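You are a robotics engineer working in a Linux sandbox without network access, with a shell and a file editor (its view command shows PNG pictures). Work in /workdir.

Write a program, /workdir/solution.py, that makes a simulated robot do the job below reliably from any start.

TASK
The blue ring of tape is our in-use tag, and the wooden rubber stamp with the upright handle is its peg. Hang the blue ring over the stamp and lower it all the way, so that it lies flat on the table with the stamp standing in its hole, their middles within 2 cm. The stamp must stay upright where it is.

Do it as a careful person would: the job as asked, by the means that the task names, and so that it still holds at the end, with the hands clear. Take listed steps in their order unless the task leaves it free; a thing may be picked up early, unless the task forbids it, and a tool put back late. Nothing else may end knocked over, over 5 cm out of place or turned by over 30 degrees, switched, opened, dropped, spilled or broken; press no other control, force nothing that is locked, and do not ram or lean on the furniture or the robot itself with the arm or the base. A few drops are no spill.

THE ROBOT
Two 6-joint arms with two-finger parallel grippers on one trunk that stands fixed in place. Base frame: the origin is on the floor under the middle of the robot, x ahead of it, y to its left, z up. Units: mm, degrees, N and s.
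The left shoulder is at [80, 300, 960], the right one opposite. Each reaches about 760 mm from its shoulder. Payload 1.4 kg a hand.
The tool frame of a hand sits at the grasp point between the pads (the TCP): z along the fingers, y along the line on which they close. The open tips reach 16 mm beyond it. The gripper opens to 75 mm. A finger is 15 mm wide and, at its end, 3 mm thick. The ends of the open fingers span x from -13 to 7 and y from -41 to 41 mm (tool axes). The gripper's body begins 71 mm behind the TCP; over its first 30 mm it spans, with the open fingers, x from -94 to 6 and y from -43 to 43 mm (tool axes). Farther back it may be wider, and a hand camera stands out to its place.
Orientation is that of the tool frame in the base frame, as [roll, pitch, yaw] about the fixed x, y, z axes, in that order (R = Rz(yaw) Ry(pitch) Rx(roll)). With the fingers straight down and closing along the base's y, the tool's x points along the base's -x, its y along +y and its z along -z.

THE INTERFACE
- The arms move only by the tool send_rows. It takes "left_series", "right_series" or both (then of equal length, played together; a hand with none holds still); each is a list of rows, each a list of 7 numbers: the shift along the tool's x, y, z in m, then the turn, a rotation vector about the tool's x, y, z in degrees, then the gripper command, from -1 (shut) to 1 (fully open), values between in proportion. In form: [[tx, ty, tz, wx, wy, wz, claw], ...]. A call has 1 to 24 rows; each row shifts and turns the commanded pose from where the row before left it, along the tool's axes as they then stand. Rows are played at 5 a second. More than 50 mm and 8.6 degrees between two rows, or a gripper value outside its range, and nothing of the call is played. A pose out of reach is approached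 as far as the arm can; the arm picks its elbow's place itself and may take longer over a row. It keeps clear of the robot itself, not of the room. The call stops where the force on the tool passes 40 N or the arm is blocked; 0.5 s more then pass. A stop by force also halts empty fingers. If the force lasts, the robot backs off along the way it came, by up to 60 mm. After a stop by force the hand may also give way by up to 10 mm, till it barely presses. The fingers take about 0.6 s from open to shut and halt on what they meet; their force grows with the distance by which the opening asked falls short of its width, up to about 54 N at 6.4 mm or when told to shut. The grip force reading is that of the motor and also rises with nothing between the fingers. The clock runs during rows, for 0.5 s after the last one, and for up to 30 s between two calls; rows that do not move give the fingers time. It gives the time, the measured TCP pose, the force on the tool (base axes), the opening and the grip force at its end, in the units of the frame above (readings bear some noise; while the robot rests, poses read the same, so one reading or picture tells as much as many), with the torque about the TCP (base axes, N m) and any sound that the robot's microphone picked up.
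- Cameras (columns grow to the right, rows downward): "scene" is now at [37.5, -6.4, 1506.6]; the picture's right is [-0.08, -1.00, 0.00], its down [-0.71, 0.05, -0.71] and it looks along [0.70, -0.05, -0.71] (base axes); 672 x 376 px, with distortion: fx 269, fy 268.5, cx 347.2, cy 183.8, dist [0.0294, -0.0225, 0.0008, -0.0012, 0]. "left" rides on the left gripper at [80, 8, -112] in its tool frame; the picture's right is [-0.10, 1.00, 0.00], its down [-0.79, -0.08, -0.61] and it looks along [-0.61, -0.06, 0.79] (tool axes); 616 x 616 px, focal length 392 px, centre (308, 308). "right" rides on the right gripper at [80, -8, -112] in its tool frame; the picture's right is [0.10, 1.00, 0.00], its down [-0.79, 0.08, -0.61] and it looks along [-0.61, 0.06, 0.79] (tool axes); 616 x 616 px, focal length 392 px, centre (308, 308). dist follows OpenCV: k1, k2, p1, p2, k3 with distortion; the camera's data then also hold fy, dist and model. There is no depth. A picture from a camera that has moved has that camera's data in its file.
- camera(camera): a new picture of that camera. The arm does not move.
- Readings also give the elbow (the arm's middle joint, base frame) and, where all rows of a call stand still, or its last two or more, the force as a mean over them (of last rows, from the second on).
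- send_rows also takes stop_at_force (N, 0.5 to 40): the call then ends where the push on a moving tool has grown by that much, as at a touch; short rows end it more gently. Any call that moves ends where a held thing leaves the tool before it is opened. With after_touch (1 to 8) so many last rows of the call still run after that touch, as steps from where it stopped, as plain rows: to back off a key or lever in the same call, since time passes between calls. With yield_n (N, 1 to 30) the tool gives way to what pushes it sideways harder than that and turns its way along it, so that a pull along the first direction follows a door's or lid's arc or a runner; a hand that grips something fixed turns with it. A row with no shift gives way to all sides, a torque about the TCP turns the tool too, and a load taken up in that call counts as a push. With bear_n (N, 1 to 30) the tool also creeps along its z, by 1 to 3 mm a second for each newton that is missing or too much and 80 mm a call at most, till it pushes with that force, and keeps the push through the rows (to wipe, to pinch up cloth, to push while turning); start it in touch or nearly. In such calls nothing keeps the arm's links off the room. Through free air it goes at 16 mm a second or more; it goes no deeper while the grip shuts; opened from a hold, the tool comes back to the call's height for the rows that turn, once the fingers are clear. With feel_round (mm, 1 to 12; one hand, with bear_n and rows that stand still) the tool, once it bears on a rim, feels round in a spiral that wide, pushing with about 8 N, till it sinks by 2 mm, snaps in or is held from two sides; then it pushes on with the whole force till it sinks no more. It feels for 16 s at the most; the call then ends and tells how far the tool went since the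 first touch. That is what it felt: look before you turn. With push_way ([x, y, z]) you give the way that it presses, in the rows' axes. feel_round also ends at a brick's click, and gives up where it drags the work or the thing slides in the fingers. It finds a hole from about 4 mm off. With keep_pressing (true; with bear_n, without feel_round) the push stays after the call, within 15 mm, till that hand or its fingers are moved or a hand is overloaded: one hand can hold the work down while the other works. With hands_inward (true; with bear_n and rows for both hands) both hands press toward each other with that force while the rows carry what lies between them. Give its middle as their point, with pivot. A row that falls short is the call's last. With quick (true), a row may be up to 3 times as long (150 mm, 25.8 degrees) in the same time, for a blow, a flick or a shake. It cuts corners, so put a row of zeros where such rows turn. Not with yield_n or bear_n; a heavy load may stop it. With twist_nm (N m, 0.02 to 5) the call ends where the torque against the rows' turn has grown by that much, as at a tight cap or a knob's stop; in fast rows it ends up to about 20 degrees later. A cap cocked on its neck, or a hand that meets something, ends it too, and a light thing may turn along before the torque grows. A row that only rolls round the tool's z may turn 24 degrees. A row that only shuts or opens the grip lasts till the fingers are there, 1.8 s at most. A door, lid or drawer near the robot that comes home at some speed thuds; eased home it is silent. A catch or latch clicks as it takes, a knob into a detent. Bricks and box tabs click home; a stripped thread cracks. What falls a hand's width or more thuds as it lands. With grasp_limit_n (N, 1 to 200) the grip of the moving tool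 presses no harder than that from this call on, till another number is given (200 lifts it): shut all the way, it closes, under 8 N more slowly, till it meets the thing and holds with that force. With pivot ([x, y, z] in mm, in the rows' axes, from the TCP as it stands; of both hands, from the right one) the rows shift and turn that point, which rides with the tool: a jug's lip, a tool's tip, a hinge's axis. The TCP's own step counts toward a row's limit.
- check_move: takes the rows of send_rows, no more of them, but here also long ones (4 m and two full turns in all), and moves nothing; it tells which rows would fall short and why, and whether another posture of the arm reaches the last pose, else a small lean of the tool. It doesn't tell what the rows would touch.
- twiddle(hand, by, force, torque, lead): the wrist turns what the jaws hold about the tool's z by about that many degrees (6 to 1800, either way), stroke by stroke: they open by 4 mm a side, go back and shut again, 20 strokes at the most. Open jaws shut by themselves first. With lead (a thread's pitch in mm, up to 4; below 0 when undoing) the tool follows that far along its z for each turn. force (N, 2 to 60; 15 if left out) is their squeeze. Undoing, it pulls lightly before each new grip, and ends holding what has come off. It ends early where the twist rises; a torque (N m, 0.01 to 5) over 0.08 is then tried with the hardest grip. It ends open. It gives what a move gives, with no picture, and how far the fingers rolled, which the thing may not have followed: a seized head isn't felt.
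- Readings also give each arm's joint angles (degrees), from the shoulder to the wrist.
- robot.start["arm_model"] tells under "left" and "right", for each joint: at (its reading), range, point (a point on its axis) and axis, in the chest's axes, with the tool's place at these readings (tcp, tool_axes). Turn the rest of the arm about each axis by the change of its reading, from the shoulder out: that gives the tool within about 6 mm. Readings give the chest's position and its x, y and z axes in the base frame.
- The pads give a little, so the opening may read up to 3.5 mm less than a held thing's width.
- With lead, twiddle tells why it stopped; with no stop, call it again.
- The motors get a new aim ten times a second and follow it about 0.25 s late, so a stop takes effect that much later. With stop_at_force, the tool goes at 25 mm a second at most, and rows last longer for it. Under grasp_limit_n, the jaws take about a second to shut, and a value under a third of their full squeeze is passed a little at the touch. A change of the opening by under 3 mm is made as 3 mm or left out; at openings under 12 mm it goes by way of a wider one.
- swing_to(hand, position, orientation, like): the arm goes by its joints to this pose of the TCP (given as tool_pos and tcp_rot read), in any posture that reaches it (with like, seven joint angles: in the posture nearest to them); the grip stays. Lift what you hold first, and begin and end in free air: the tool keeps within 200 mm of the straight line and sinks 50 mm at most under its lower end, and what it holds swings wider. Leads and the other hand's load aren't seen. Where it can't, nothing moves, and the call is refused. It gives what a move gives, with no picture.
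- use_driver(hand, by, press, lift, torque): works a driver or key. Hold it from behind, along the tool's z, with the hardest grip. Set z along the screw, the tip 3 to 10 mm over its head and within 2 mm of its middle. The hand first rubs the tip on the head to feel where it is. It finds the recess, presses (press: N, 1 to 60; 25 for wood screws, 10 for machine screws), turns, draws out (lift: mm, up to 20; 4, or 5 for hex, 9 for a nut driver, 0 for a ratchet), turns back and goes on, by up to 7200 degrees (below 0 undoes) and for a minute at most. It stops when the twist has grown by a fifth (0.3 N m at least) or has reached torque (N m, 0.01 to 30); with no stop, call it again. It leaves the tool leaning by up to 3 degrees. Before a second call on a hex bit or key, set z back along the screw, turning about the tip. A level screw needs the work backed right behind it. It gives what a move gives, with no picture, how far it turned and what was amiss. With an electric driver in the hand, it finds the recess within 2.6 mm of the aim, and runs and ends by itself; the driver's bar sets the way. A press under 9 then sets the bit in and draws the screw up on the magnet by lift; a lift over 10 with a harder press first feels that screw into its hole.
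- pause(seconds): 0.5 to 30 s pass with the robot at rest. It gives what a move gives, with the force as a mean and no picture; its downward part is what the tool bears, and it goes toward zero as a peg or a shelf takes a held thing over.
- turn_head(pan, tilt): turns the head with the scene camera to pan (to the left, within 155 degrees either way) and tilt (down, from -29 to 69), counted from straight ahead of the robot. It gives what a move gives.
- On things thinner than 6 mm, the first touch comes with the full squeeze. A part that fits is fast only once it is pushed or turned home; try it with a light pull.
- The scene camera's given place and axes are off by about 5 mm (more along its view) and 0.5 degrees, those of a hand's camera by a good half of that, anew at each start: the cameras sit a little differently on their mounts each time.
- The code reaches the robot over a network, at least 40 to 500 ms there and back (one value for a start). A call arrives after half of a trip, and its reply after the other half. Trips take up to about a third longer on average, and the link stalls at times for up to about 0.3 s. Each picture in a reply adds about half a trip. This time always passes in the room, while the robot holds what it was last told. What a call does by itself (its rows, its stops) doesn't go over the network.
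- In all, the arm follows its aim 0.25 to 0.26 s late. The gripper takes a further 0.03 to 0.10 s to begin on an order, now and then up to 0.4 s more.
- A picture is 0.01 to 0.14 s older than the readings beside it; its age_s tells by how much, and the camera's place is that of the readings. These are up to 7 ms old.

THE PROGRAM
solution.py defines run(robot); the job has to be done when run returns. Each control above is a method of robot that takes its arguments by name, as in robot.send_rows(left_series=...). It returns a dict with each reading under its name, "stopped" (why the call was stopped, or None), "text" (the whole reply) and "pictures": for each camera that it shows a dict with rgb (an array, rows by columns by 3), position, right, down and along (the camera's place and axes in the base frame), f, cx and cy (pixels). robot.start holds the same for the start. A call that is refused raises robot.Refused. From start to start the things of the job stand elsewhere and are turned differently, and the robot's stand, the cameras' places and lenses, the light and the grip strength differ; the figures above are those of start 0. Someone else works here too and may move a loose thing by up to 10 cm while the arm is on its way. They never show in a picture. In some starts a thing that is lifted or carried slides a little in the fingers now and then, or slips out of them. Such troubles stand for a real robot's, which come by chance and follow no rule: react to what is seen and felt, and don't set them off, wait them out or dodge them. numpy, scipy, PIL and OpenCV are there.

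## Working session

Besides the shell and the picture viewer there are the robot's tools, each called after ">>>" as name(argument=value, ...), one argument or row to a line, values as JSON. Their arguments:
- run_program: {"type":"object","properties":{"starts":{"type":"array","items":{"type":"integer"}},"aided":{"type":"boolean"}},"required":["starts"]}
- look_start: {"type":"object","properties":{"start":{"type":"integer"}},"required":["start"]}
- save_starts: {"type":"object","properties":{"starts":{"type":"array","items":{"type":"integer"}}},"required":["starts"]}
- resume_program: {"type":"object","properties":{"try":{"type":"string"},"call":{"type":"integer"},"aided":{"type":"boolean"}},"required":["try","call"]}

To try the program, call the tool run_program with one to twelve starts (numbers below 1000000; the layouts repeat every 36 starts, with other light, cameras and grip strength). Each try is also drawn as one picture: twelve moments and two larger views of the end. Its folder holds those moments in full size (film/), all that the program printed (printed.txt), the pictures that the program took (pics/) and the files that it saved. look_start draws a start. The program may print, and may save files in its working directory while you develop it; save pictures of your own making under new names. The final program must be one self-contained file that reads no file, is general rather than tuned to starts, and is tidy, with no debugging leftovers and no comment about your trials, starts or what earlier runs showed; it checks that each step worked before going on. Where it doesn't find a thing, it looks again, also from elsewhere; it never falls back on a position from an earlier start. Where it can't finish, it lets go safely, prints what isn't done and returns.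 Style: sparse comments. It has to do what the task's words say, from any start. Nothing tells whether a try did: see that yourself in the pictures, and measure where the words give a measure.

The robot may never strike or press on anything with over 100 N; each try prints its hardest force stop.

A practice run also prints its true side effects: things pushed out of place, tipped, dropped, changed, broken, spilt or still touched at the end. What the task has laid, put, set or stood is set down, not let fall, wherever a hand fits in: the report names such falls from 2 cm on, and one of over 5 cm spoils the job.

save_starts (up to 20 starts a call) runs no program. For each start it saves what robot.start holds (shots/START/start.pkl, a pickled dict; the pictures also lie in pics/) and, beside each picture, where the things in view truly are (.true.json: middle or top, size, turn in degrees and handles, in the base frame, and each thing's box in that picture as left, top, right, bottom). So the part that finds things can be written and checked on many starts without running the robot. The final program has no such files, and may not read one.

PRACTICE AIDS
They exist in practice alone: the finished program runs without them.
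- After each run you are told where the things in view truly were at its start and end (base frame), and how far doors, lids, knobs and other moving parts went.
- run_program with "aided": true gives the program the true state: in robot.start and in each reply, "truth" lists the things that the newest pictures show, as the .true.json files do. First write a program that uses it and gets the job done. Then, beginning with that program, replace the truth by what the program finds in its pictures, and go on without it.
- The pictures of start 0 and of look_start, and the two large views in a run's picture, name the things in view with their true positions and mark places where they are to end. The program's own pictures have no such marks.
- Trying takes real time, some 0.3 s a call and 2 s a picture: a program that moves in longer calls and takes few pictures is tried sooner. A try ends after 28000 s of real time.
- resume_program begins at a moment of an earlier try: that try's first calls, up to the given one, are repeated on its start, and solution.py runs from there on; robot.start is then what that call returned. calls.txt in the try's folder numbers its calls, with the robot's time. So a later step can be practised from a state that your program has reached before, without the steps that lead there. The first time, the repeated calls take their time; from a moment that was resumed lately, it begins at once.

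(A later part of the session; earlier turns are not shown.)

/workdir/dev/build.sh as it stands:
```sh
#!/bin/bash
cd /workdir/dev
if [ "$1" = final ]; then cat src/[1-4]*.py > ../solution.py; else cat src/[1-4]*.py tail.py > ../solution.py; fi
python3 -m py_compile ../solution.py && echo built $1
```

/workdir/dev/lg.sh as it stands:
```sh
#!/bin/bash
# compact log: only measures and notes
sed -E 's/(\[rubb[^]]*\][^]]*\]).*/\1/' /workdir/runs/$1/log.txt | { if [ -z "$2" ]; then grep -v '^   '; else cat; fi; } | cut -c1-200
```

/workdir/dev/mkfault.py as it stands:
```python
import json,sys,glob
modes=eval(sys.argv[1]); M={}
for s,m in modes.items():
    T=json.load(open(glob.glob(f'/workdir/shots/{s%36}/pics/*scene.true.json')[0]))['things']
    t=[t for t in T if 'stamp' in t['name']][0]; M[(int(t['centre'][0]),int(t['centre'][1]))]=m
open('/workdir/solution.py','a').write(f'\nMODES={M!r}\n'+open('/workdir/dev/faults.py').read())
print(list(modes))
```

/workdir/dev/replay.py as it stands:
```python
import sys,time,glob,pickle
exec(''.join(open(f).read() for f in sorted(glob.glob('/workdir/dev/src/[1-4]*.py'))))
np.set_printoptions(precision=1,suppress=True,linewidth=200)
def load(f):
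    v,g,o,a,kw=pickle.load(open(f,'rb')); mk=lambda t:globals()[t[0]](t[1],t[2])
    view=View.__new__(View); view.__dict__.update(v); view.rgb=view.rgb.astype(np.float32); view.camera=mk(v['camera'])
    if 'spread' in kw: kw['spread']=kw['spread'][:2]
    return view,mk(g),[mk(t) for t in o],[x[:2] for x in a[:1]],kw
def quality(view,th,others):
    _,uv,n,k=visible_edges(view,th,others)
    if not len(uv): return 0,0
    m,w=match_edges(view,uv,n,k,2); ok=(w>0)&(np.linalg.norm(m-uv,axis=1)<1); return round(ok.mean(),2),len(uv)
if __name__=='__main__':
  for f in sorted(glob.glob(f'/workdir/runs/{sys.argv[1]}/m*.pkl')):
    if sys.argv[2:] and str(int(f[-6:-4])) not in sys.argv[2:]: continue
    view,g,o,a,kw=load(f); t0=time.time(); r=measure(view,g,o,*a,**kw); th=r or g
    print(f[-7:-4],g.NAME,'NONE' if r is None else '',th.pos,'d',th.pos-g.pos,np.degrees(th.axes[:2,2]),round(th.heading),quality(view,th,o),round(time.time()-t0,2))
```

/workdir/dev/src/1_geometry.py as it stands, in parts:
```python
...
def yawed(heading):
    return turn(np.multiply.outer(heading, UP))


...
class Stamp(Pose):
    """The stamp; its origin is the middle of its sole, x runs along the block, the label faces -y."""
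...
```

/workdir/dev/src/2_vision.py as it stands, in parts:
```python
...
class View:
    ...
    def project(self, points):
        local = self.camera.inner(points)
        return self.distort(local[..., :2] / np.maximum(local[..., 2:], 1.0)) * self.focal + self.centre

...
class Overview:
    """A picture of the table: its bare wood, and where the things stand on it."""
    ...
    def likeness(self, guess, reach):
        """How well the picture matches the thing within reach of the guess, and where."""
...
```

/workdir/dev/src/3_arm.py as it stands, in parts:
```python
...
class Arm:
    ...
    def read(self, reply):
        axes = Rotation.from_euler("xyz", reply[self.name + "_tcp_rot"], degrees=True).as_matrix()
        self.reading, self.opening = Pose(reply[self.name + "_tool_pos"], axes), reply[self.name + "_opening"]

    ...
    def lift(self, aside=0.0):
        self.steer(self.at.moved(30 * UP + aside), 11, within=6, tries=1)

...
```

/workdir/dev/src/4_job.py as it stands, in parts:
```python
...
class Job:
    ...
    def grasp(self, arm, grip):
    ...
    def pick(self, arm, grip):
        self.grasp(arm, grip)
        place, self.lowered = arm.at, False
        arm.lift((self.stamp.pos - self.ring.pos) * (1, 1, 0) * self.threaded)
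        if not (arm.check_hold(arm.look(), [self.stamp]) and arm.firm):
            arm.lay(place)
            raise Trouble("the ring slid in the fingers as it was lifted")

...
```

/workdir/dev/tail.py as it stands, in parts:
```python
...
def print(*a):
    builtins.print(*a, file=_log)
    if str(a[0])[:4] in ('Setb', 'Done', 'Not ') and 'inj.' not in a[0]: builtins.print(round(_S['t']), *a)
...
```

>>> run_program(
  starts=[328,330,332,333,334,335,336,337,338,339,340,341],
  aided=true,
)

```text
start 328: the program ran to its end; ended at 130 s after 100 calls; force stops 0; side effects: none; picture: runs/029_start328/film.png
truly, at the start (base frame, mm): masking tape middle [605.0, -122.0, 912.0], turned 62.0 degrees; work table top [820.0, 300.0, 900.0], turned -90.0 degrees; rubber stamp middle [466.0, 27.0, 939.0], turned -90.0 degrees; masking tape middle [600.0, 210.0, 912.0], turned -90.0 degrees
truly, at the end (base frame, mm): masking tape middle [469.0, 17.0, 912.0], turned 80.0 degrees; work table top [820.0, 300.0, 900.0], turned -90.0 degrees; rubber stamp middle [468.0, 16.0, 939.0], turned -91.0 degrees
mode ('carry', 25) (466, 27)
slip [('mask', [469.0, 34.0, 912.0], 0, 89.0), ('rubb', [466.0, 34.0, 939.0], 0, -87.0)]
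54 Setback: the ring slipped out of the fingers.
129 Done: the blue ring lies flat round the stamp.

start 330: the program ran to its end; ended at 266 s after 196 calls; force stops 0; side effects: none; picture: runs/029_start330/film.png
truly, at the start (base frame, mm): masking tape middle [649.0, -82.0, 912.0], turned 113.0 degrees; work table top [970.0, 350.0, 900.0], turned -90.0 degrees; rubber stamp middle [616.0, 70.0, 939.0], turned -90.0 degrees; masking tape middle [750.0, 260.0, 912.0], turned -90.0 degrees
truly, at the end (base frame, mm): masking tape middle [611.0, 72.0, 912.0], turned 87.0 degrees; work table top [970.0, 350.0, 900.0], turned -90.0 degrees; rubber stamp middle [613.0, 72.0, 939.0], turned -92.0 degrees
mode ('drop', 70, 10, 5) (616, 70)
124 Setback: injected drop.
165 Setback: the fingers did not get round the ring's wall.
266 Done: the blue ring lies flat round the stamp.

start 332: the program ran to its end; ended at 132 s after 107 calls; force stops 0; side effects: none; picture: runs/029_start332/film.png
truly, at the start (base frame, mm): masking tape middle [655.0, -156.0, 912.0], turned 129.0 degrees; work table top [870.0, 300.0, 900.0], turned -90.0 degrees; rubber stamp middle [526.0, 45.0, 939.0], turned -90.0 degrees; masking tape middle [650.0, 210.0, 912.0], turned -90.0 degrees
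truly, at the end (base frame, mm): masking tape middle [527.0, 46.0, 912.0], turned 174.0 degrees; work table top [870.0, 300.0, 900.0], turned -90.0 degrees; rubber stamp middle [526.0, 45.0, 939.0], turned -90.0 degrees
mode ('drop', 70, -12, 8) (526, 45)
52 Setback: injected drop.
132 Done: the blue ring lies flat round the stamp.

start 333: the program ran to its end; ended at 205 s after 157 calls; force stops 0; side effects: none; picture: runs/029_start333/film.png
truly, at the start (base frame, mm): masking tape middle [579.0, -86.0, 912.0], turned 130.0 degrees; work table top [870.0, 300.0, 900.0], turned -90.0 degrees; rubber stamp middle [589.0, 41.0, 939.0], turned -90.0 degrees; masking tape middle [650.0, 210.0, 912.0], turned -90.0 degrees
truly, at the end (base frame, mm): masking tape middle [589.0, 36.0, 912.0], turned 117.0 degrees; work table top [870.0, 300.0, 900.0], turned -90.0 degrees; rubber stamp middle [588.0, 39.0, 939.0], turned -89.0 degrees
mode ('drop', 70, 5, -14) (589, 41)
121 Setback: injected drop.
205 Done: the blue ring lies flat round the stamp.

start 334: the program ran to its end; ended at 144 s after 112 calls; force stops 0; side effects: none; picture: runs/029_start334/film.png
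truly, at the start (base frame, mm): masking tape middle [604.0, -150.0, 912.0], turned -168.0 degrees; work table top [820.0, 300.0, 900.0], turned -90.0 degrees; rubber stamp middle [537.0, 11.0, 939.0], turned -90.0 degrees; masking tape middle [600.0, 210.0, 912.0], turned -90.0 degrees
truly, at the end (base frame, mm): masking tape middle [538.0, 8.0, 912.0], turned -116.0 degrees; work table top [820.0, 300.0, 900.0], turned -90.0 degrees; rubber stamp middle [537.0, 11.0, 939.0], turned -90.0 degrees
mode ('drop', 46, 14, 0) (537, 11)
60 Setback: injected drop.
144 Done: the blue ring lies flat round the stamp.

start 335: the program ran to its end; ended at 185 s after 154 calls; force stops 0; side effects: none; picture: runs/029_start335/film.png
truly, at the start (base frame, mm): masking tape middle [626.0, -174.0, 912.0], turned -45.0 degrees; work table top [870.0, 300.0, 900.0], turned -90.0 degrees; rubber stamp middle [638.0, 24.0, 939.0], turned -90.0 degrees; masking tape middle [650.0, 210.0, 912.0], turned -90.0 degrees
truly, at the end (base frame, mm): masking tape middle [642.0, 23.0, 912.0], turned -35.0 degrees; work table top [870.0, 300.0, 900.0], turned -90.0 degrees; rubber stamp middle [642.0, 25.0, 939.0], turned -92.0 degrees
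mode ('drop', 46, 0, 14) (638, 24)
113 Setback: injected drop.
185 Done: the blue ring lies flat round the stamp.

start 336: the program ran to its end; ended at 143 s after 99 calls; force stops 0; side effects: none; picture: runs/029_start336/film.png
truly, at the start (base frame, mm): masking tape middle [575.0, -117.0, 912.0], turned -80.0 degrees; work table top [820.0, 300.0, 900.0], turned -90.0 degrees; rubber stamp middle [551.0, 56.0, 939.0], turned -90.0 degrees; masking tape middle [600.0, 210.0, 912.0], turned -90.0 degrees
truly, at the end (base frame, mm): masking tape middle [553.0, 59.0, 912.0], turned -31.0 degrees; work table top [820.0, 300.0, 900.0], turned -90.0 degrees; rubber stamp middle [550.0, 60.0, 939.0], turned -92.0 degrees
mode ('drop', 106, -15, -8) (551, 56)
56 Setback: injected drop.
143 Done: the blue ring lies flat round the stamp.

start 337: the program ran to its end; ended at 133 s after 100 calls; force stops 0; side effects: none; picture: runs/029_start337/film.png
truly, at the start (base frame, mm): masking tape middle [658.0, -206.0, 912.0], turned 173.0 degrees; work table top [870.0, 250.0, 900.0], turned -90.0 degrees; rubber stamp middle [572.0, -32.0, 939.0], turned -90.0 degrees; masking tape middle [650.0, 160.0, 912.0], turned -90.0 degrees
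truly, at the end (base frame, mm): masking tape middle [572.0, -30.0, 912.0], turned -140.0 degrees; work table top [870.0, 250.0, 900.0], turned -90.0 degrees; rubber stamp middle [572.0, -32.0, 939.0], turned -90.0 degrees
mode ('drop', 106, 8, 10) (572, -32)
52 Setback: injected drop.
133 Done: the blue ring lies flat round the stamp.

start 338: the program ran to its end; ended at 142 s after 109 calls; force stops 0; side effects: none; picture: runs/029_start338/film.png
truly, at the start (base frame, mm): masking tape middle [624.0, -150.0, 912.0], turned 83.0 degrees; work table top [820.0, 350.0, 900.0], turned -90.0 degrees; rubber stamp middle [493.0, 104.0, 939.0], turned -90.0 degrees; masking tape middle [600.0, 260.0, 912.0], turned -90.0 degrees
truly, at the end (base frame, mm): masking tape middle [494.0, 105.0, 912.0], turned 132.0 degrees; work table top [820.0, 350.0, 900.0], turned -90.0 degrees; rubber stamp middle [493.0, 104.0, 939.0], turned -90.0 degrees
mode ('drop', 106, 0, 0) (493, 104)
53 Setback: injected drop.
142 Done: the blue ring lies flat round the stamp.

start 339: the program ran to its end; ended at 160 s after 131 calls; force stops 0; side effects: none; picture: runs/029_start339/film.png
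truly, at the start (base frame, mm): masking tape middle [630.0, -140.0, 912.0], turned 82.0 degrees; work table top [870.0, 300.0, 900.0], turned -90.0 degrees; rubber stamp middle [521.0, 22.0, 939.0], turned -90.0 degrees; masking tape middle [650.0, 210.0, 912.0], turned -90.0 degrees
truly, at the end (base frame, mm): masking tape middle [519.0, 23.0, 912.0], turned 102.0 degrees; work table top [870.0, 300.0, 900.0], turned -90.0 degrees; rubber stamp middle [521.0, 22.0, 939.0], turned -90.0 degrees
mode ('drop', 29, 8, 8) (521, 22)
31 Setback: the blue ring is no longer where it was seen.
82 Setback: injected drop.
160 Done: the blue ring lies flat round the stamp.

start 340: the program ran to its end; ended at 201 s after 119 calls; force stops 0; side effects: none; picture: runs/029_start340/film.png
truly, at the start (base frame, mm): masking tape middle [533.0, -90.0, 912.0], turned 103.0 degrees; work table top [820.0, 350.0, 900.0], turned -90.0 degrees; rubber stamp middle [600.0, 112.0, 939.0], turned -90.0 degrees; masking tape middle [600.0, 260.0, 912.0], turned -90.0 degrees
truly, at the end (base frame, mm): masking tape middle [600.0, 109.0, 912.0], turned 113.0 degrees; work table top [820.0, 350.0, 900.0], turned -90.0 degrees; rubber stamp middle [600.0, 112.0, 939.0], turned -90.0 degrees
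mode ('carry', 60) (600, 112)
42 Setback: the blue ring is no longer where it was seen.
slip [('mask', [545.0, 52.0, 923.0], 12, 92.0), ('rubb', [600.0, 112.0, 939.0], 0, -90.0)]
105 Setback: the ring slipped out of the fingers.
200 Done: the blue ring lies flat round the stamp.

start 341: the program ran to its end; ended at 198 s after 140 calls; force stops 0; side effects: none; picture: runs/029_start341/film.png
truly, at the start (base frame, mm): masking tape middle [634.0, -189.0, 912.0], turned -74.0 degrees; work table top [870.0, 300.0, 900.0], turned -90.0 degrees; rubber stamp middle [627.0, -51.0, 939.0], turned -90.0 degrees; masking tape middle [650.0, 210.0, 912.0], turned -90.0 degrees
truly, at the end (base frame, mm): masking tape middle [623.0, -47.0, 912.0], turned -25.0 degrees; work table top [870.0, 300.0, 900.0], turned -90.0 degrees; rubber stamp middle [626.0, -43.0, 939.0], turned -89.0 degrees
mode ('carry', 55) (627, -51)
slip [('mask', [619.0, -113.0, 924.0], 12, -45.0), ('rubb', [627.0, -35.0, 939.0], 0, -85.0)]
52 Setback: the ring slipped out of the fingers.
133 Setback: the dropped ring has pushed the stamp aside.
198 Done: the blue ring lies flat round the stamp.
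```

```bash
cd /workdir/dev; ./lg.sh 029_start328 all | sed -n '/^Setback/,$p' | sed -n '5,60p' | sed -E 's/ e\[[^]]*\]//; s/tilt \[[^]]*\]//' | cut -c1-170
```

```text
>> plan 63.6
<< plan right [-5.  46.5 21.5] [  0. -45.   0.] 
>> examine 63.6
     73.9 r n29 at [ 409.1  -55.2 1030.1] h61 t0.5 bias [ 4.1  2.2 -2.1] [-0.5  0.1 -0.2] sl125 o46.6 g0.1 F [-2.5, -1.9, -1.0] 
 M6 blue ring  [472.6  31.5 912.7] d[  0.2 -19.9  12.7]  h-0 q0.97/294 0.0s [mask [469.0, 34.0, 912.0] t0] [rubb [466.0, 34.0, 939.0] t0 y-87.0]
     75.1 r n2 at [ 391.9  -78.6 1030.2] h60 t0.7 bias [ 2.5 -3.  -2.2] [-0.7 -0.2 -1.1] sl145 o46.6 g0.1 F [6.5, 2.4, 3.4] 
 M7 stamp  [465.2  30.2 916.4] d[9.  8.9 1.7]  h-89 q0.92/156 0.7s [mask [469.0, 34.0, 912.0] t0] [rubb [466.0, 34.0, 939.0] t0 y-87.0]
<< examine done False apart 8.1 dz -1.7
>> plan 75.1
<< plan right [-5.  46.5 21.5] [  0. -45.   0.] 
>> pick 75.1
     78.2 r n8 at [ 461.3   35.5 1038.3] h70 t0.5 bias [ 5.8  2.5 -5.6] [-0.5  0.3 -0.6] sl67 o28.6 g0.0 F [-6.5, -5.0, -4.4] 
     79.2 r n2 at [ 463.4   37.5 1014.2] h70 t0.2 bias [ 5.7  1.5 -7.7] [-0.4  0.1 -0.9] sl81 o28.6 g0.1 F [-0.1, -1.0, 0.5] 
     80.2 r n2 at [465.9  38.6 987.9] h70 t0.4 bias [ 4.9  0.1 -9.7] [-0.4  0.3 -0.9] sl97 o28.6 g0.0 F [-1.1, -1.3, 0.8] 
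     81.2 r n2 at [467.3  38.6 960.1] h70 t0.3 bias [  4.8  -0.4 -10.1] [-0.7  0.4 -0.8] sl110 o28.6 g0.1 F [3.0, 2.0, 1.8] 
 M8 blue ring  [463.   42.4 916.9] d[-4.1  4.3  2.2]  h-0 q0.95/275 0.0s [mask [469.0, 34.0, 912.0] t0] [rubb [466.0, 34.0, 939.0] t0 y-87.0]
     82.3 r n2 at [466.8  38.9 949.1] h70 t0.2 bias [ 4.2 -0.  -9.8] [-0.7  0.5 -0.8] sl116 o28.6 g0.1 F [0.7, -0.1, 2.8] 
     83.3 r n2 at [466.1  39.4 938. ] h70 t0.2 bias [ 3.3  0.8 -9.2] [-0.6  0.5 -0.7] sl121 o28.6 g0.1 F [0.2, -0.3, 2.5] 
     84.3 r n2 at [464.1  42.8 928.8] h70 t0.0 bias [  3.4  -0.9 -10.2] [-0.6  0.4 -0.8] sl126 o28.6 g0.0 F [0.8, -0.4, 2.8] 
     85.2 r n1 at [463.   42.3 916.3] h70 t0.1 bias [ 3.5 -1.3 -9.6] [-0.4  0.4 -1. ] sl133 o28.6 g0.2 F [0.6, 0.2, 2.5] 
 M9 blue ring  [462.1  43.4 916.6] d[-0.9  1.5 -0.3]  h-0 q0.93/220 0.0s [mask [469.0, 34.0, 912.0] t0] [rubb [467.0, 34.0, 940.0] t3 y-87.0]
     87.0 r n4 at [463.8  42.5 916.8] h70 t0.2 bias [  2.7  -1.4 -10. ] [-0.7  0.4 -0.6] sl133 o17.5 g55.0 F [-0.1, -0.2, 2.5] 
     88.0 r n2 at [463.7  39.6 916.9] h69 t0.4 bias [ 3.8 -2.9 -0.2] [-0.4 -0.  -0.4] sl130 o17.5 g55.1 F [-1.2, 0.6, -1.5] 
     89.2 r n3 at [460.4  28.3 921.1] h70 t2.7 bias [ 9.2  2.4 15.5] [ 1.5 -2.2 -0.5] sl125 o17.5 g55.7 F [0.1, 1.3, -4.3] 
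     90.4 r n3 at [465.2  28.5 945.6] h69 t0.1 bias [10.9  3.2 16.7] [ 1.6 -2.2 -0.4] sl120 o17.5 g55.2 F [-2.6, -0.5, -3.5] 
 M10 blue ring  [463.1  22.5 946.5] d[-0.4 -6.9  1.1]  h-0 q0.92/173 0.0s [mask [467.0, 15.0, 941.0] t1] [rubb [468.0, 16.0, 939.0] t0 y-91.0]
<< pick right grip [ 1.5 46.4 21. ] [  0.6 -44.3  -0.2] skew [-0.8  4.3  1. ]
>> hang 90.4
     91.8 r n3 at [ 466.6   23.9 1028.4] h69 t1.9 bias [ 7.3  1.8 10.4] [ 1.  -1.4 -0.4] sl75 o17.5 g54.6 F [-4.7, -2.6, -5.1] 
     92.8 r n2 at [ 452.6    9.3 1022.6] h74 t2.0 bias [ 7.1  1.6 11.8] [ 1.1 -1.7  0. ] sl72 o17.5 g55.1 F [-2.1, 0.6, -3.0] 
     93.6 r n1 at [ 457.8   11.1 1026.2] h74 t0.4 bias [7.6 1.9 9.9] [ 1.4 -1.9  0.1] sl76 o17.5 g55.3 F [0.4, 0.0, -1.0] 
 M11 blue ring  [ 458.2   10.9 1026.1] d[ 0.4 -0.3 -0.1]  h74 q0.97/205 0.0s [mask [461.0, 6.0, 1022.0] t1] [rubb [468.0, 16.0, 939.0] t0 y-91.0]
 M12 stamp  [465.8  19.1 917.3] d[  0.6 -11.1   0.9]  h-93 q0.89/131 0.1s [mask [461.0, 6.0, 1022.0] t1] [rubb [468.0, 16.0, 939.0] t0 y-91.0]
     94.7 r n1 at [ 457.6    1.7 1025.1] h69 t0.3 bias [5.3 2.7 8.4] [ 1.2 -1.8 -0.6] sl88 o17.5 g55.2 F [4.8, 2.2, 1.8] 
 M13 blue ring  [ 457.1    1.8 1024.7] d[-0.5  0.  -0.4]  h69 q0.94/206 0.0s [mask [463.0, -6.0, 1020.0] t1] [rubb [468.0, 16.0, 939.0] t0 y-91.0]
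 M14 stamp  [460.7  23.2 918.2] d[-3.4  2.7  1.7]  h-93 q0.86/146 0.0s [mask [463.0, -6.0, 1020.0] t1] [rubb [468.0, 16.0, 939.0] t0 y-91.0]
     95.9 r n2 at [ 457.2    8.5 1019.2] h69 t1.0 bias [6.3 3.  2.3] [ 0.7 -1.2 -0.4] sl92 o17.5 g55.4 F [5.7, 4.4, 2.8] 
     97.0 r n2 at [ 458.7   14.8 1006.5] h69 t0.8 bias [ 6.8  4.1 -3. ] [ 0.2 -0.7 -0.4] sl95 o17.5 g55.0 F [-1.1, -1.6, -0.1] 
     98.0 r n2 at [459.3  23.1 989.1] h69 t0.1 bias [ 7.6  4.1 -2.9] [ 0.3 -0.8 -0.6] sl97 o17.5 g54.3 F [3.1, 1.4, 2.0] 
 M15 blue ring  [459.4  22.9 989.3] d[ 0.2 -0.2  0.1]  h69 q0.92/206 0.0s [mask [466.0, 14.0, 985.0] t0] [rubb [468.0, 16.0, 939.0] t0 y-91.0]
 M16 stamp  [460.5  24.4 917.3] d[-1.   1.8 -1.2]  h-93 q0.92/145 0.0s [mask [466.0, 14.0, 985.0] t0] [rubb [468.0, 16.0, 939.0] t0 y-91.0]
     99.3 r n2 at [460.2  24.5 978.3] h69 t0.6 bias [ 7.3  3.4 -4.1] [ 0.3 -0.4 -0.8] sl103 o17.5 g55.3 F [0.6, 0.1, 1.8] 
    100.3 r n2 at [459.7  25.2 963.6] h69 t0.0 bias [ 7.8  2.8 -3.3] [ 0.3 -0.4 -0.7] sl109 o17.5 g55.1 F [2.3, 0.6, 1.2] 
 M17 blue ring  [459.8  25.5 963.8] d[0.1 0.3 0.1]  h69 q0.99/182 0.0s [mask [466.0, 16.0, 959.0] t0] [rubb [468.0, 16.0, 939.0] t0 y-91.0]
 M18 stamp  [462.   25.9 917. ] d[ 0.5  1.8 -0.9]  h-93 q0.88/135 0.0s [mask [466.0, 16.0, 959.0] t0] [rubb [468.0, 16.0, 939.0] t0 y-91.0]
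    101.3 r n1 at [460.   25.9 958.6] h69 t0.6 bias [ 7.7  2.5 -3.9] [ 0.5 -0.5 -0.6] sl112 o17.5 g55.0 F [0.7, 0.3, 1.1] 
    102.1 r n1 at [459.8  26.1 950.4] h69 t0.4 bias [ 8.   2.1 -2.2] [ 0.6 -0.7 -0.4] sl117 o17.5 g55.3 F [0.4, 0.3, 1.1] 
    102.9 r n1 at [459.5  25.6 946.6] h69 t0.4 bias [ 8.7  2.5 -2.5] [ 0.7 -1.  -0.3] sl121 o17.5 g54.5 F [-0.1, 0.1, 0.4] 
 M19 blue ring  [459.6  25.3 946.9] d[ 0.1 -0.3  0.2]  h69 q0.98/174 0.0s [mask [465.0, 17.0, 942.0] t0] [rubb [468.0, 16.0, 939.0] t0 y-91.0]
 M20 stamp  [462.7  24.  916.9] d[ 1.1 -1.4  0.1]  h-93 q0.88/86 0.0s [mask [465.0, 17.0, 942.0] t0] [rubb [468.0, 16.0, 939.0] t0 y-91.0]
    103.9 r n1 at [461.1  25.2 946.2] h69 t0.2 bias [ 9.   2.  -2.5] [ 0.5 -0.9 -0.4] sl121 o17.5 g55.2 F [-0.8, -0.7, 0.3] 
 M21 blue ring  [461.2  25.2 946. ] d[ 0.1 -0.  -0.1]  h69 q0.92/173 0.0s [mask [466.0, 18.0, 942.0] t0] [rubb [468.0, 16.0, 939.0] t0 y-91.0]
 M22 stamp  [463.4  23.6 916.7] d[ 0.7 -0.6 -0.1]  h-93 q0.85/85 0.0s [mask [466.0, 18.0, 942.0] t0] [rubb [468.0, 16.0, 939.0] t0 y-91.0]
    104.9 r n1 at [461.9  24.5 945.3] h69 t0.1 bias [ 8.9  1.6 -2. ] [ 0.4 -1.1 -0.4] sl121 o17.5 g54.6 F [1.3, 1.6, 0.8] 
 M23 blue ring  [461.7  24.7 945.3] d[-0.2  0.2 -0. ]  h69 q0.93/174 0.0s [mask [466.0, 18.0, 941.0] t0] [rubb [468.0, 16.0, 939.0] t0 y-91.0]
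 M24 stamp  [463.5  23.3 916.9] d[ 0.2 -0.2  0.2]  h-93 q0.91/79 0.0s [mask [466.0, 18.0, 941.0] t0] [rubb [468.0, 16.0, 939.0] t0 y-91.0]
```

```bash
cd /workdir/dev; python3 - <<'E'
p='src/4_job.py'; s=open(p).read()
s=s.replace('''        self.grasp(arm, grip)
        place, self.lowered = arm.at, False
        arm.lift((self.stamp.pos - self.ring.pos) * (1, 1, 0) * self.threaded)
''','''        propped = self.threaded and self.ring.tilt > 8
        off_handle = (self.stamp.pos - self.ring.pos) * (0.7, 0.7, 0) if propped else 0.0
        self.grasp(arm, grip)
        place, self.lowered = arm.at, False
        arm.lift(off_handle)
''')
open(p,'w').write(s)
E
./build.sh; python3 mkfault.py "{342:('drop',70,10,5),343:('drop',70,-12,8),344:('drop',70,5,-14),345:('drop',46,14,0),346:('drop',46,0,14),347:('drop',106,-15,-8),348:('drop',106,8,10),349:('drop',70,0,0),350:('drop',29,0,0),351:('drop',70,-10,-10),352:('drop',46,-12,-5),353:('drop',46,0,-14)}"
```

```text
built
[342, 343, 344, 345, 346, 347, 348, 349, 350, 351, 352, 353]
```

>>> run_program(
  starts=[342,343,344,345,346,347,348,349,350,351,352,353],
  aided=true,
)

```text
start 342: the program ran to its end; ended at 242 s after 185 calls; force stops 0; side effects: none; picture: runs/030_start342/film.png
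truly, at the start (base frame, mm): masking tape middle [443.0, -229.0, 912.0], turned -56.0 degrees; work table top [770.0, 250.0, 900.0], turned -90.0 degrees; rubber stamp middle [459.0, -99.0, 939.0], turned -90.0 degrees; masking tape middle [550.0, 160.0, 912.0], turned -90.0 degrees
truly, at the end (base frame, mm): masking tape middle [460.0, -99.0, 912.0], turned -33.0 degrees; work table top [770.0, 250.0, 900.0], turned -90.0 degrees; rubber stamp middle [459.0, -99.0, 939.0], turned -90.0 degrees
mode ('drop', 70, 10, 5) (459, -99)
34 Setback: the blue ring is no longer where it was seen.
68 Setback: the ring slipped out of the fingers.
106 Setback: injected drop.
144 Setback: the ring cannot be hung as it now sits in the fingers.
242 Done: the blue ring lies flat round the stamp.

start 343: the program ran to its end; ended at 164 s after 130 calls; force stops 0; side effects: none; picture: runs/030_start343/film.png
truly, at the start (base frame, mm): masking tape middle [435.0, -214.0, 912.0], turned 13.0 degrees; work table top [770.0, 250.0, 900.0], turned -90.0 degrees; rubber stamp middle [518.0, 9.0, 939.0], turned -90.0 degrees; masking tape middle [550.0, 160.0, 912.0], turned -90.0 degrees
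truly, at the end (base frame, mm): masking tape middle [519.0, 8.0, 912.0], turned 93.0 degrees; work table top [770.0, 250.0, 900.0], turned -90.0 degrees; rubber stamp middle [518.0, 7.0, 939.0], turned -98.0 degrees
mode ('drop', 70, -12, 8) (518, 9)
54 Setback: injected drop.
88 Setback: the blue ring is no longer where it was seen.
164 Done: the blue ring lies flat round the stamp.

start 344: the program ran to its end; ended at 994 s after 450 calls; force stops 0; side effects: stamp tipped; stamp was pushed out of place; blue tape was dropped, not set down; picture: runs/030_start344/film.png
truly, at the start (base frame, mm): masking tape middle [598.0, -187.0, 912.0], turned -106.0 degrees; work table top [870.0, 300.0, 900.0], turned -90.0 degrees; rubber stamp middle [541.0, -3.0, 939.0], turned -90.0 degrees; masking tape middle [650.0, 210.0, 912.0], turned -90.0 degrees
truly, at the end (base frame, mm): masking tape middle [560.0, -1.0, 912.0], turned -56.0 degrees; rubber stamp middle [588.0, 0.0, 930.0], turned -84.0 degrees
mode ('drop', 70, 5, -14) (541, -3)
51 Setback: injected drop.
73 Setback: the stamp is no longer where it was seen.
96 Setback: the stamp is no longer where it was seen.
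119 Setback: the stamp is no longer where it was seen.
144 Setback: the stamp is no longer where it was seen.
166 Setback: the stamp is no longer where it was seen.
190 Setback: the stamp is no longer where it was seen.
212 Setback: the stamp is no longer where it was seen.
265 Setback: the stamp was not found.
312 Setback: the stamp was not found.
360 Setback: the stamp was not found.
408 Setback: the stamp was not found.
457 Setback: the stamp was not found.
506 Setback: the stamp was not found.
554 Setback: the stamp was not found.
602 Setback: the stamp was not found.
649 Setback: the stamp was not found.
698 Setback: the stamp was not found.
747 Setback: the stamp was not found.
797 Setback: the stamp was not found.
846 Setback: the stamp was not found.
895 Setback: the stamp was not found.
944 Setback: the stamp was not found.
994 Setback: the stamp was not found.
994 Not done: the blue ring does not lie flat round the stamp in its place.

start 345: the program ran to its end; ended at 132 s after 115 calls; force stops 0; side effects: none; picture: runs/030_start345/film.png
truly, at the start (base frame, mm): masking tape middle [495.0, 438.0, 912.0], turned -45.0 degrees; rubber stamp middle [409.0, 539.0, 939.0], turned -45.0 degrees; masking tape middle [276.0, 643.0, 912.0], turned -45.0 degrees
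truly, at the end (base frame, mm): masking tape middle [410.0, 538.0, 912.0], turned -105.0 degrees; rubber stamp middle [409.0, 539.0, 939.0], turned -45.0 degrees; masking tape middle [276.0, 643.0, 912.0], turned -45.0 degrees
mode ('drop', 46, 14, 0) (409, 539)
26 Setback: the blue ring is no longer where it was seen.
73 Setback: injected drop.
132 Done: the blue ring lies flat round the stamp.

start 346: the program ran to its end; ended at 244 s after 182 calls; force stops 0; side effects: none; picture: runs/030_start346/film.png
truly, at the start (base frame, mm): masking tape middle [619.0, -197.0, 912.0], turned 129.0 degrees; work table top [870.0, 300.0, 900.0], turned -90.0 degrees; rubber stamp middle [524.0, -3.0, 939.0], turned -90.0 degrees; masking tape middle [650.0, 210.0, 912.0], turned -90.0 degrees
truly, at the end (base frame, mm): masking tape middle [524.0, -4.0, 912.0], turned -125.0 degrees; work table top [870.0, 300.0, 900.0], turned -90.0 degrees; rubber stamp middle [525.0, 0.0, 939.0], turned -91.0 degrees
mode ('drop', 46, 0, 14) (524, -3)
47 Setback: the ring slipped out of the fingers.
101 Setback: injected drop.
182 Setback: the dropped ring has pushed the stamp aside.
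244 Done: the blue ring lies flat round the stamp.

start 347: the program ran to its end; ended at 183 s after 131 calls; force stops 0; side effects: none; picture: runs/030_start347/film.png
truly, at the start (base frame, mm): masking tape middle [623.0, -64.0, 912.0], turned 4.0 degrees; work table top [870.0, 300.0, 900.0], turned -90.0 degrees; rubber stamp middle [581.0, 78.0, 939.0], turned -90.0 degrees; masking tape middle [650.0, 210.0, 912.0], turned -90.0 degrees
truly, at the end (base frame, mm): masking tape middle [580.0, 79.0, 912.0], turned 47.0 degrees; work table top [870.0, 300.0, 900.0], turned -90.0 degrees; rubber stamp middle [581.0, 78.0, 939.0], turned -90.0 degrees
mode ('drop', 106, -15, -8) (581, 78)
44 Setback: the ring slipped out of the fingers.
94 Setback: injected drop.
183 Done: the blue ring lies flat round the stamp.

start 348: the program ran to its end; ended at 136 s after 104 calls; force stops 0; side effects: none; picture: runs/030_start348/film.png
truly, at the start (base frame, mm): masking tape middle [579.0, -148.0, 912.0], turned -44.0 degrees; work table top [820.0, 300.0, 900.0], turned -90.0 degrees; rubber stamp middle [543.0, 44.0, 939.0], turned -90.0 degrees; masking tape middle [600.0, 210.0, 912.0], turned -90.0 degrees
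truly, at the end (base frame, mm): masking tape middle [544.0, 45.0, 912.0], turned 1.0 degrees; work table top [820.0, 300.0, 900.0], turned -90.0 degrees; rubber stamp middle [543.0, 44.0, 939.0], turned -90.0 degrees
mode ('drop', 106, 8, 10) (543, 44)
50 Setback: injected drop.
136 Done: the blue ring lies flat round the stamp.

start 349: the program ran to its end; ended at 125 s after 106 calls; force stops 0; side effects: none; picture: runs/030_start349/film.png
truly, at the start (base frame, mm): masking tape middle [594.0, -118.0, 912.0], turned -116.0 degrees; work table top [870.0, 250.0, 900.0], turned -90.0 degrees; rubber stamp middle [630.0, 0.0, 939.0], turned -90.0 degrees; masking tape middle [650.0, 160.0, 912.0], turned -90.0 degrees
truly, at the end (base frame, mm): masking tape middle [627.0, -1.0, 912.0], turned -79.0 degrees; work table top [870.0, 250.0, 900.0], turned -90.0 degrees; rubber stamp middle [630.0, 0.0, 939.0], turned -90.0 degrees
mode ('drop', 70, 0, 0) (630, 0)
45 Setback: injected drop.
125 Done: the blue ring lies flat round the stamp.

start 350: the program ran to its end; ended at 162 s after 126 calls; force stops 0; side effects: none; picture: runs/030_start350/film.png
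truly, at the start (base frame, mm): masking tape middle [563.0, -155.0, 912.0], turned -167.0 degrees; work table top [770.0, 350.0, 900.0], turned -90.0 degrees; rubber stamp middle [410.0, 153.0, 939.0], turned -90.0 degrees; masking tape middle [550.0, 260.0, 912.0], turned -90.0 degrees
truly, at the end (base frame, mm): masking tape middle [403.0, 147.0, 912.0], turned -108.0 degrees; work table top [770.0, 350.0, 900.0], turned -90.0 degrees; rubber stamp middle [403.0, 145.0, 939.0], turned -86.0 degrees
mode ('drop', 29, 0, 0) (410, 153)
73 Setback: injected drop.
162 Done: the blue ring lies flat round the stamp.

start 351: the program ran to its end; ended at 135 s after 104 calls; force stops 0; side effects: none; picture: runs/030_start351/film.png
truly, at the start (base frame, mm): masking tape middle [574.0, -182.0, 912.0], turned -164.0 degrees; work table top [820.0, 300.0, 900.0], turned -90.0 degrees; rubber stamp middle [544.0, 35.0, 939.0], turned -90.0 degrees; masking tape middle [600.0, 210.0, 912.0], turned -90.0 degrees
truly, at the end (base frame, mm): masking tape middle [545.0, 38.0, 912.0], turned -117.0 degrees; work table top [820.0, 300.0, 900.0], turned -90.0 degrees; rubber stamp middle [544.0, 35.0, 939.0], turned -90.0 degrees
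mode ('drop', 70, -10, -10) (544, 35)
50 Setback: injected drop.
135 Done: the blue ring lies flat round the stamp.

start 352: the program ran to its end; ended at 1157 s after 524 calls; force stops 0; side effects: none; picture: runs/030_start352/film.png
truly, at the start (base frame, mm): masking tape middle [540.0, -189.0, 912.0], turned -136.0 degrees; work table top [820.0, 300.0, 900.0], turned -90.0 degrees; rubber stamp middle [583.0, 17.0, 939.0], turned -90.0 degrees; masking tape middle [600.0, 210.0, 912.0], turned -90.0 degrees
truly, at the end (base frame, mm): masking tape middle [581.0, -6.0, 925.0], turned -88.0 degrees; work table top [820.0, 300.0, 900.0], turned -90.0 degrees; rubber stamp middle [583.0, 17.0, 939.0], turned -90.0 degrees
mode ('drop', 46, -12, -5) (583, 17)
57 Setback: injected drop.
84 Setback: the stamp is no longer where it was seen.
139 Setback: the stamp was not found.
189 Setback: the stamp was not found.
240 Setback: the stamp was not found.
290 Setback: the stamp was not found.
339 Setback: the stamp was not found.
388 Setback: the stamp was not found.
438 Setback: the stamp was not found.
460 Setback: the stamp is no longer where it was seen.
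515 Setback: the stamp was not found.
564 Setback: the stamp was not found.
612 Setback: the stamp was not found.
662 Setback: the stamp was not found.
712 Setback: the stamp was not found.
762 Setback: the stamp was not found.
812 Setback: the stamp was not found.
862 Setback: the stamp was not found.
912 Setback: the stamp was not found.
961 Setback: the stamp was not found.
1010 Setback: the stamp was not found.
1058 Setback: the stamp was not found.
1108 Setback: the stamp was not found.
1157 Setback: the stamp was not found.
1157 Not done: the blue ring does not lie flat round the stamp in its place.

start 353: the program ran to its end; ended at 142 s after 120 calls; force stops 0; side effects: none; picture: runs/030_start353/film.png
truly, at the start (base frame, mm): masking tape middle [564.0, -215.0, 912.0], turned -98.0 degrees; work table top [820.0, 300.0, 900.0], turned -90.0 degrees; rubber stamp middle [456.0, 115.0, 939.0], turned -90.0 degrees; masking tape middle [600.0, 210.0, 912.0], turned -90.0 degrees
truly, at the end (base frame, mm): masking tape middle [464.0, 113.0, 912.0], turned -67.0 degrees; work table top [820.0, 300.0, 900.0], turned -90.0 degrees; rubber stamp middle [464.0, 112.0, 939.0], turned -85.0 degrees
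mode ('drop', 46, 0, -14) (456, 115)
58 Setback: injected drop.
142 Done: the blue ring lies flat round the stamp.
```

```bash
cd /workdir/dev; for s in 352 344; do ./lg.sh 030_start$s | sed -n '/^!! inj/,$p' | grep -v '^>>' | head -14 | cut -c1-175; echo; done; ./lg.sh 030_start350 | sed -n '/^!! inj/,$p' | grep -v '^>>' | head -12| cut -c1-175; ./lg.sh 030_start346 | sed -n '/^!! inj/,$p' | grep -E 'survey|put_back|examine done' | cut -c1-175; ls ../runs/030_start352/pics/*scene.png | head -5
```

```text
!! injected drop
Setback: injected drop.
<< survey [599.4  -5.2 900. ] [557.2 537.4 900. ] 80 [mask [581.0, -6.0, 925.0] t13] [rubb [583.0, 17.0, 939.0] t0 y-90.0]
<< plan left [-5.  46.5 21.5] [  0. -48.   0.] 
 M10 blue ring  [579.7   4.7 911.2] d[-19.7   9.9  11.2] tilt [  1.  -14.1] h-0 q0.88/324 0.0s [mask [581.0, -6.0, 925.0] t13] [rubb [583.0, 17.0, 939.0] t0 y-90.0]
 M11 stamp NONE [537.6 547.4 897.4] d[0. 0. 0.] tilt [0. 0.] h80 q0.05/182 2.4s [mask [581.0, -6.0, 925.0] t13] [rubb [583.0, 17.0, 939.0] t0 y-90.0]
Setback: the stamp is no longer where it was seen.
Setback: the stamp was not found.
Setback: the stamp was not found.
Setback: the stamp was not found.
Setback: the stamp was not found.
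Setback: the stamp was not found.
Setback: the stamp was not found.
Setback: the stamp was not found.

!! injected drop
Setback: injected drop.
<< survey [567.   -1.4 900. ] [542.8   2.5 900. ] -90 [mask [560.0, -1.0, 912.0] t0] [rubb [588.0, 0.0, 930.0] t64 y-84.0]
<< plan right [ -5.  -46.5  21.5] [  0. -45.   0.] relay
 M8 blue ring  [563.8   2.8 902.2] d[-3.1  4.2  2.2] tilt [ 0.1 -0. ] h-0 q0.93/295 0.0s [mask [560.0, -1.0, 912.0] t0] [rubb [588.0, 0.0, 930.0] t64 y-84.0]
 M9 stamp NONE [540.    6.7 902.3] d[0. 0. 0.] tilt [ 0. -0.] h-90 q0.38/111 2.2s [mask [560.0, -1.0, 912.0] t0] [rubb [588.0, 0.0, 930.0] t64 y-84.0]
Setback: the stamp is no longer where it was seen.
<< survey [567.   -1.4 900. ] [542.8   2.5 900. ] -90 [mask [560.0, -1.0, 912.0] t0] [rubb [588.0, 0.0, 930.0] t64 y-84.0]
<< plan right [ -5.  -46.5  21.5] [  0. -45.   0.] relay
 M10 blue ring  [565.1   0.6 904.4] d[-1.9  2.   4.4] tilt [-0.2 -0.5] h0 q0.98/293 0.0s [mask [560.0, -1.0, 912.0] t0] [rubb [588.0, 0.0, 930.0] t64 y-84.0]
 M11 stamp NONE [540.5   3.3 903.8] d[0. 0. 0.] tilt [ 0. -0.] h-90 q0.24/107 2.1s [mask [560.0, -1.0, 912.0] t0] [rubb [588.0, 0.0, 930.0] t64 y-84.0]
Setback: the stamp is no longer where it was seen.
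<< survey [567.   -1.4 900. ] [542.8   2.5 900. ] -90 [mask [560.0, -1.0, 912.0] t0] [rubb [588.0, 0.0, 930.0] t64 y-84.0]
<< plan right [ -5.  -46.5  21.5] [  0. -45.   0.] relay

!! injected drop
Setback: injected drop.
<< survey [407.3 152.  900. ] [415.5 145.1 900. ] -91 [mask [407.0, 152.0, 912.0] t0] [rubb [410.0, 153.0, 939.0] t0 y-90.0]
<< plan right [-5.  46.5 21.5] [  0. -45.   0.] 
 M12 blue ring  [412.6 144.4 893.3] d[ 5.3 -7.6 -6.7] tilt [0.7 0. ] h-0 q0.98/308 0.1s [mask [407.0, 152.0, 912.0] t0] [rubb [410.0, 153.0, 939.0] t0 y-90.0]
 M13 stamp  [419.  143.2 894.5] d[-3.6  5.7  0.6] tilt [-0.4 -0.6] h-91 q0.89/143 0.5s [mask [407.0, 152.0, 912.0] t0] [rubb [410.0, 153.0, 939.0] t0 y-90.0]
<< examine done False apart 4.7 dz -0.6
<< plan right [-5.  46.5 21.5] [  0. -45.   0.] 
 M14 blue ring  [413.2 142.8 898.1] d[-1.3 -1.7  4.1] tilt [-1.   0.5] h-0 q0.91/255 0.0s [mask [407.0, 152.0, 912.0] t0] [rubb [410.0, 153.0, 939.0] t0 y-90.0]
 M15 blue ring  [411.3 143.9 896.6] d[-0.7  0.6 -0.5] tilt [-0.   0.1] h-0 q0.87/229 0.0s [mask [407.0, 152.0, 912.0] t0] [rubb [410.0, 153.0, 939.0] t0 y-90.0]
 M16 blue ring  [410.8 144.  897. ] d[-0.4  0.   0.4] tilt [-0. -0.] h-0 q0.87/219 0.0s [mask [407.0, 152.0, 912.0] t0] [rubb [410.0, 153.0, 939.0] t0 y-90.0]
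 M17 blue ring  [408.9 140.8 927. ] d[-2.  -4.2  2. ] tilt [-0.8 -0.2] h0 q0.89/173 0.0s [mask [404.0, 149.0, 942.0] t1] [rubb [403.0, 145.0, 939.0] t0 y-86.0]
>> survey 101.0
<< survey [515.7  10.5 900. ] [526.9  11.1 900. ] -87 [mask [509.0, 6.0, 925.0] t13] [rubb [523.0, -3.0, 939.0] t0 y-90.0]
<< examine done False apart 13.2 dz 13.5
<< examine done True apart 2.9 dz 0.4
>> put_back 173.3
<< put_back True
>> survey 212.8
<< survey [521.   -1.9 900. ] [530.4   5.5 900. ] -88 [mask [524.0, -4.0, 912.0] t0] [rubb [525.0, 0.0, 939.0] t0 y-91.0]
<< examine done True apart 6.0 dz 0.1
>> put_back 234.3
<< put_back False
../runs/030_start352/pics/000_scene.png
../runs/030_start352/pics/008_scene.png
../runs/030_start352/pics/056_scene.png
../runs/030_start352/pics/067_scene.png
../runs/030_start352/pics/070_scene.png
```

```bash
cd /workdir/dev; cat > t_fp.py <<'E'
from replay import *
import json
def pic(p):
    d=json.load(open(p[:-4]+'.json')); d['rgb']=cv2.imread(p)[...,::-1]; return d
if __name__=='__main__':
  for n in ('008','056'):
    o=Overview(View(pic(f'/workdir/runs/030_start352/pics/{n}_scene.png')))
    for yaw,p in ((80,(557,537)),(-80,(583,17)),(-100,(583,17))):
        s,t=o.likeness(Stamp((*p,900),yawed(yaw)),20); print(n,p,round(s,3),t.pos,o.view.project(t.pos))
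  im=cv2.imread('/workdir/runs/030_start352/pics/056_scene.png'); u,v=o.view.project(np.array([557,537,900.])).astype(int); cv2.circle(im,(int(u),int(v)),22,(0,0,255),1)
  cv2.imwrite('/workdir/view/a.png',cv2.resize(im,None,fx=2,fy=2,interpolation=cv2.INTER_CUBIC))
E
python3 t_fp.py; cat t_scene.py | head -30
```

```text
008 (557, 537) 0.666 [557.1 531.5 900. ] [158.9 241.4]
008 (583, 17) 0.913 [594.2  20.1 900. ] [343.4 233.1]
008 (583, 17) 0.912 [594.2  20.1 900. ] [343.4 233.1]
056 (557, 537) 0.726 [560.6 538.9 900. ] [156.9 240.4]
056 (583, 17) 0.405 [594.3  17.3 900. ] [344.4 233.1]
056 (583, 17) 0.413 [601.9  20.4 900. ] [343.4 231.1]
import sys,time
exec(open('src/1_geometry.py').read()+open('src/2_vision.py').read())
from kin import start,truth
np.set_printoptions(precision=1,suppress=True,linewidth=200)
ims=[]
for i in range(int(sys.argv[1]),int(sys.argv[2])):
    v=View(start(i)['pictures']['scene']); r,s,c=truth(i); t0=time.time(); o=Overview(v)
    log=[]; L=o.likeness
    def rec(g,reach):
        m=L(g,reach); log.append(m); return m
    o.likeness=rec; out=[]; T=[]
    for kind,t in ((Ring,r),(Stamp,s)):
        log.clear(); th=o.find(kind)
        good=max([m[0] for m in log if np.linalg.norm(m[1].pos[:2]-t['centre'][:2])<35],default=-1)
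        bad=max([m for m in log if np.linalg.norm(m[1].pos[:2]-t['centre'][:2])>=35],key=lambda m:m[0])
        out.append(f"{good:.2f} bad {bad[0]:.2f} {bad[1].pos[:2].round()} err {None if th is None else (th.pos[:2]-t['centre'][:2],round(th.heading))}")
        if th: T.append(th)
    print(i,*out,round(time.time()-t0,1),sep=' | ')
    taken,roomy=o.chart(T)
    im=v.rgb.astype(np.uint8)[...,::-1].copy(); im[o.wood==0]//=2
    for P,c in((taken,(0,0,255)),(roomy,(0,255,0))):
        for u in v.project(P).round().astype(int):
            if 0<=u[0]<672 and 0<=u[1]<376: im[u[1],u[0]]=c
    ims.append(im)
cv2.imwrite(f'/workdir/view/sc{sys.argv[1]}.png',np.vstack([np.hstack(ims[i:i+3]) for i in range(0,len(ims),3)]))
```

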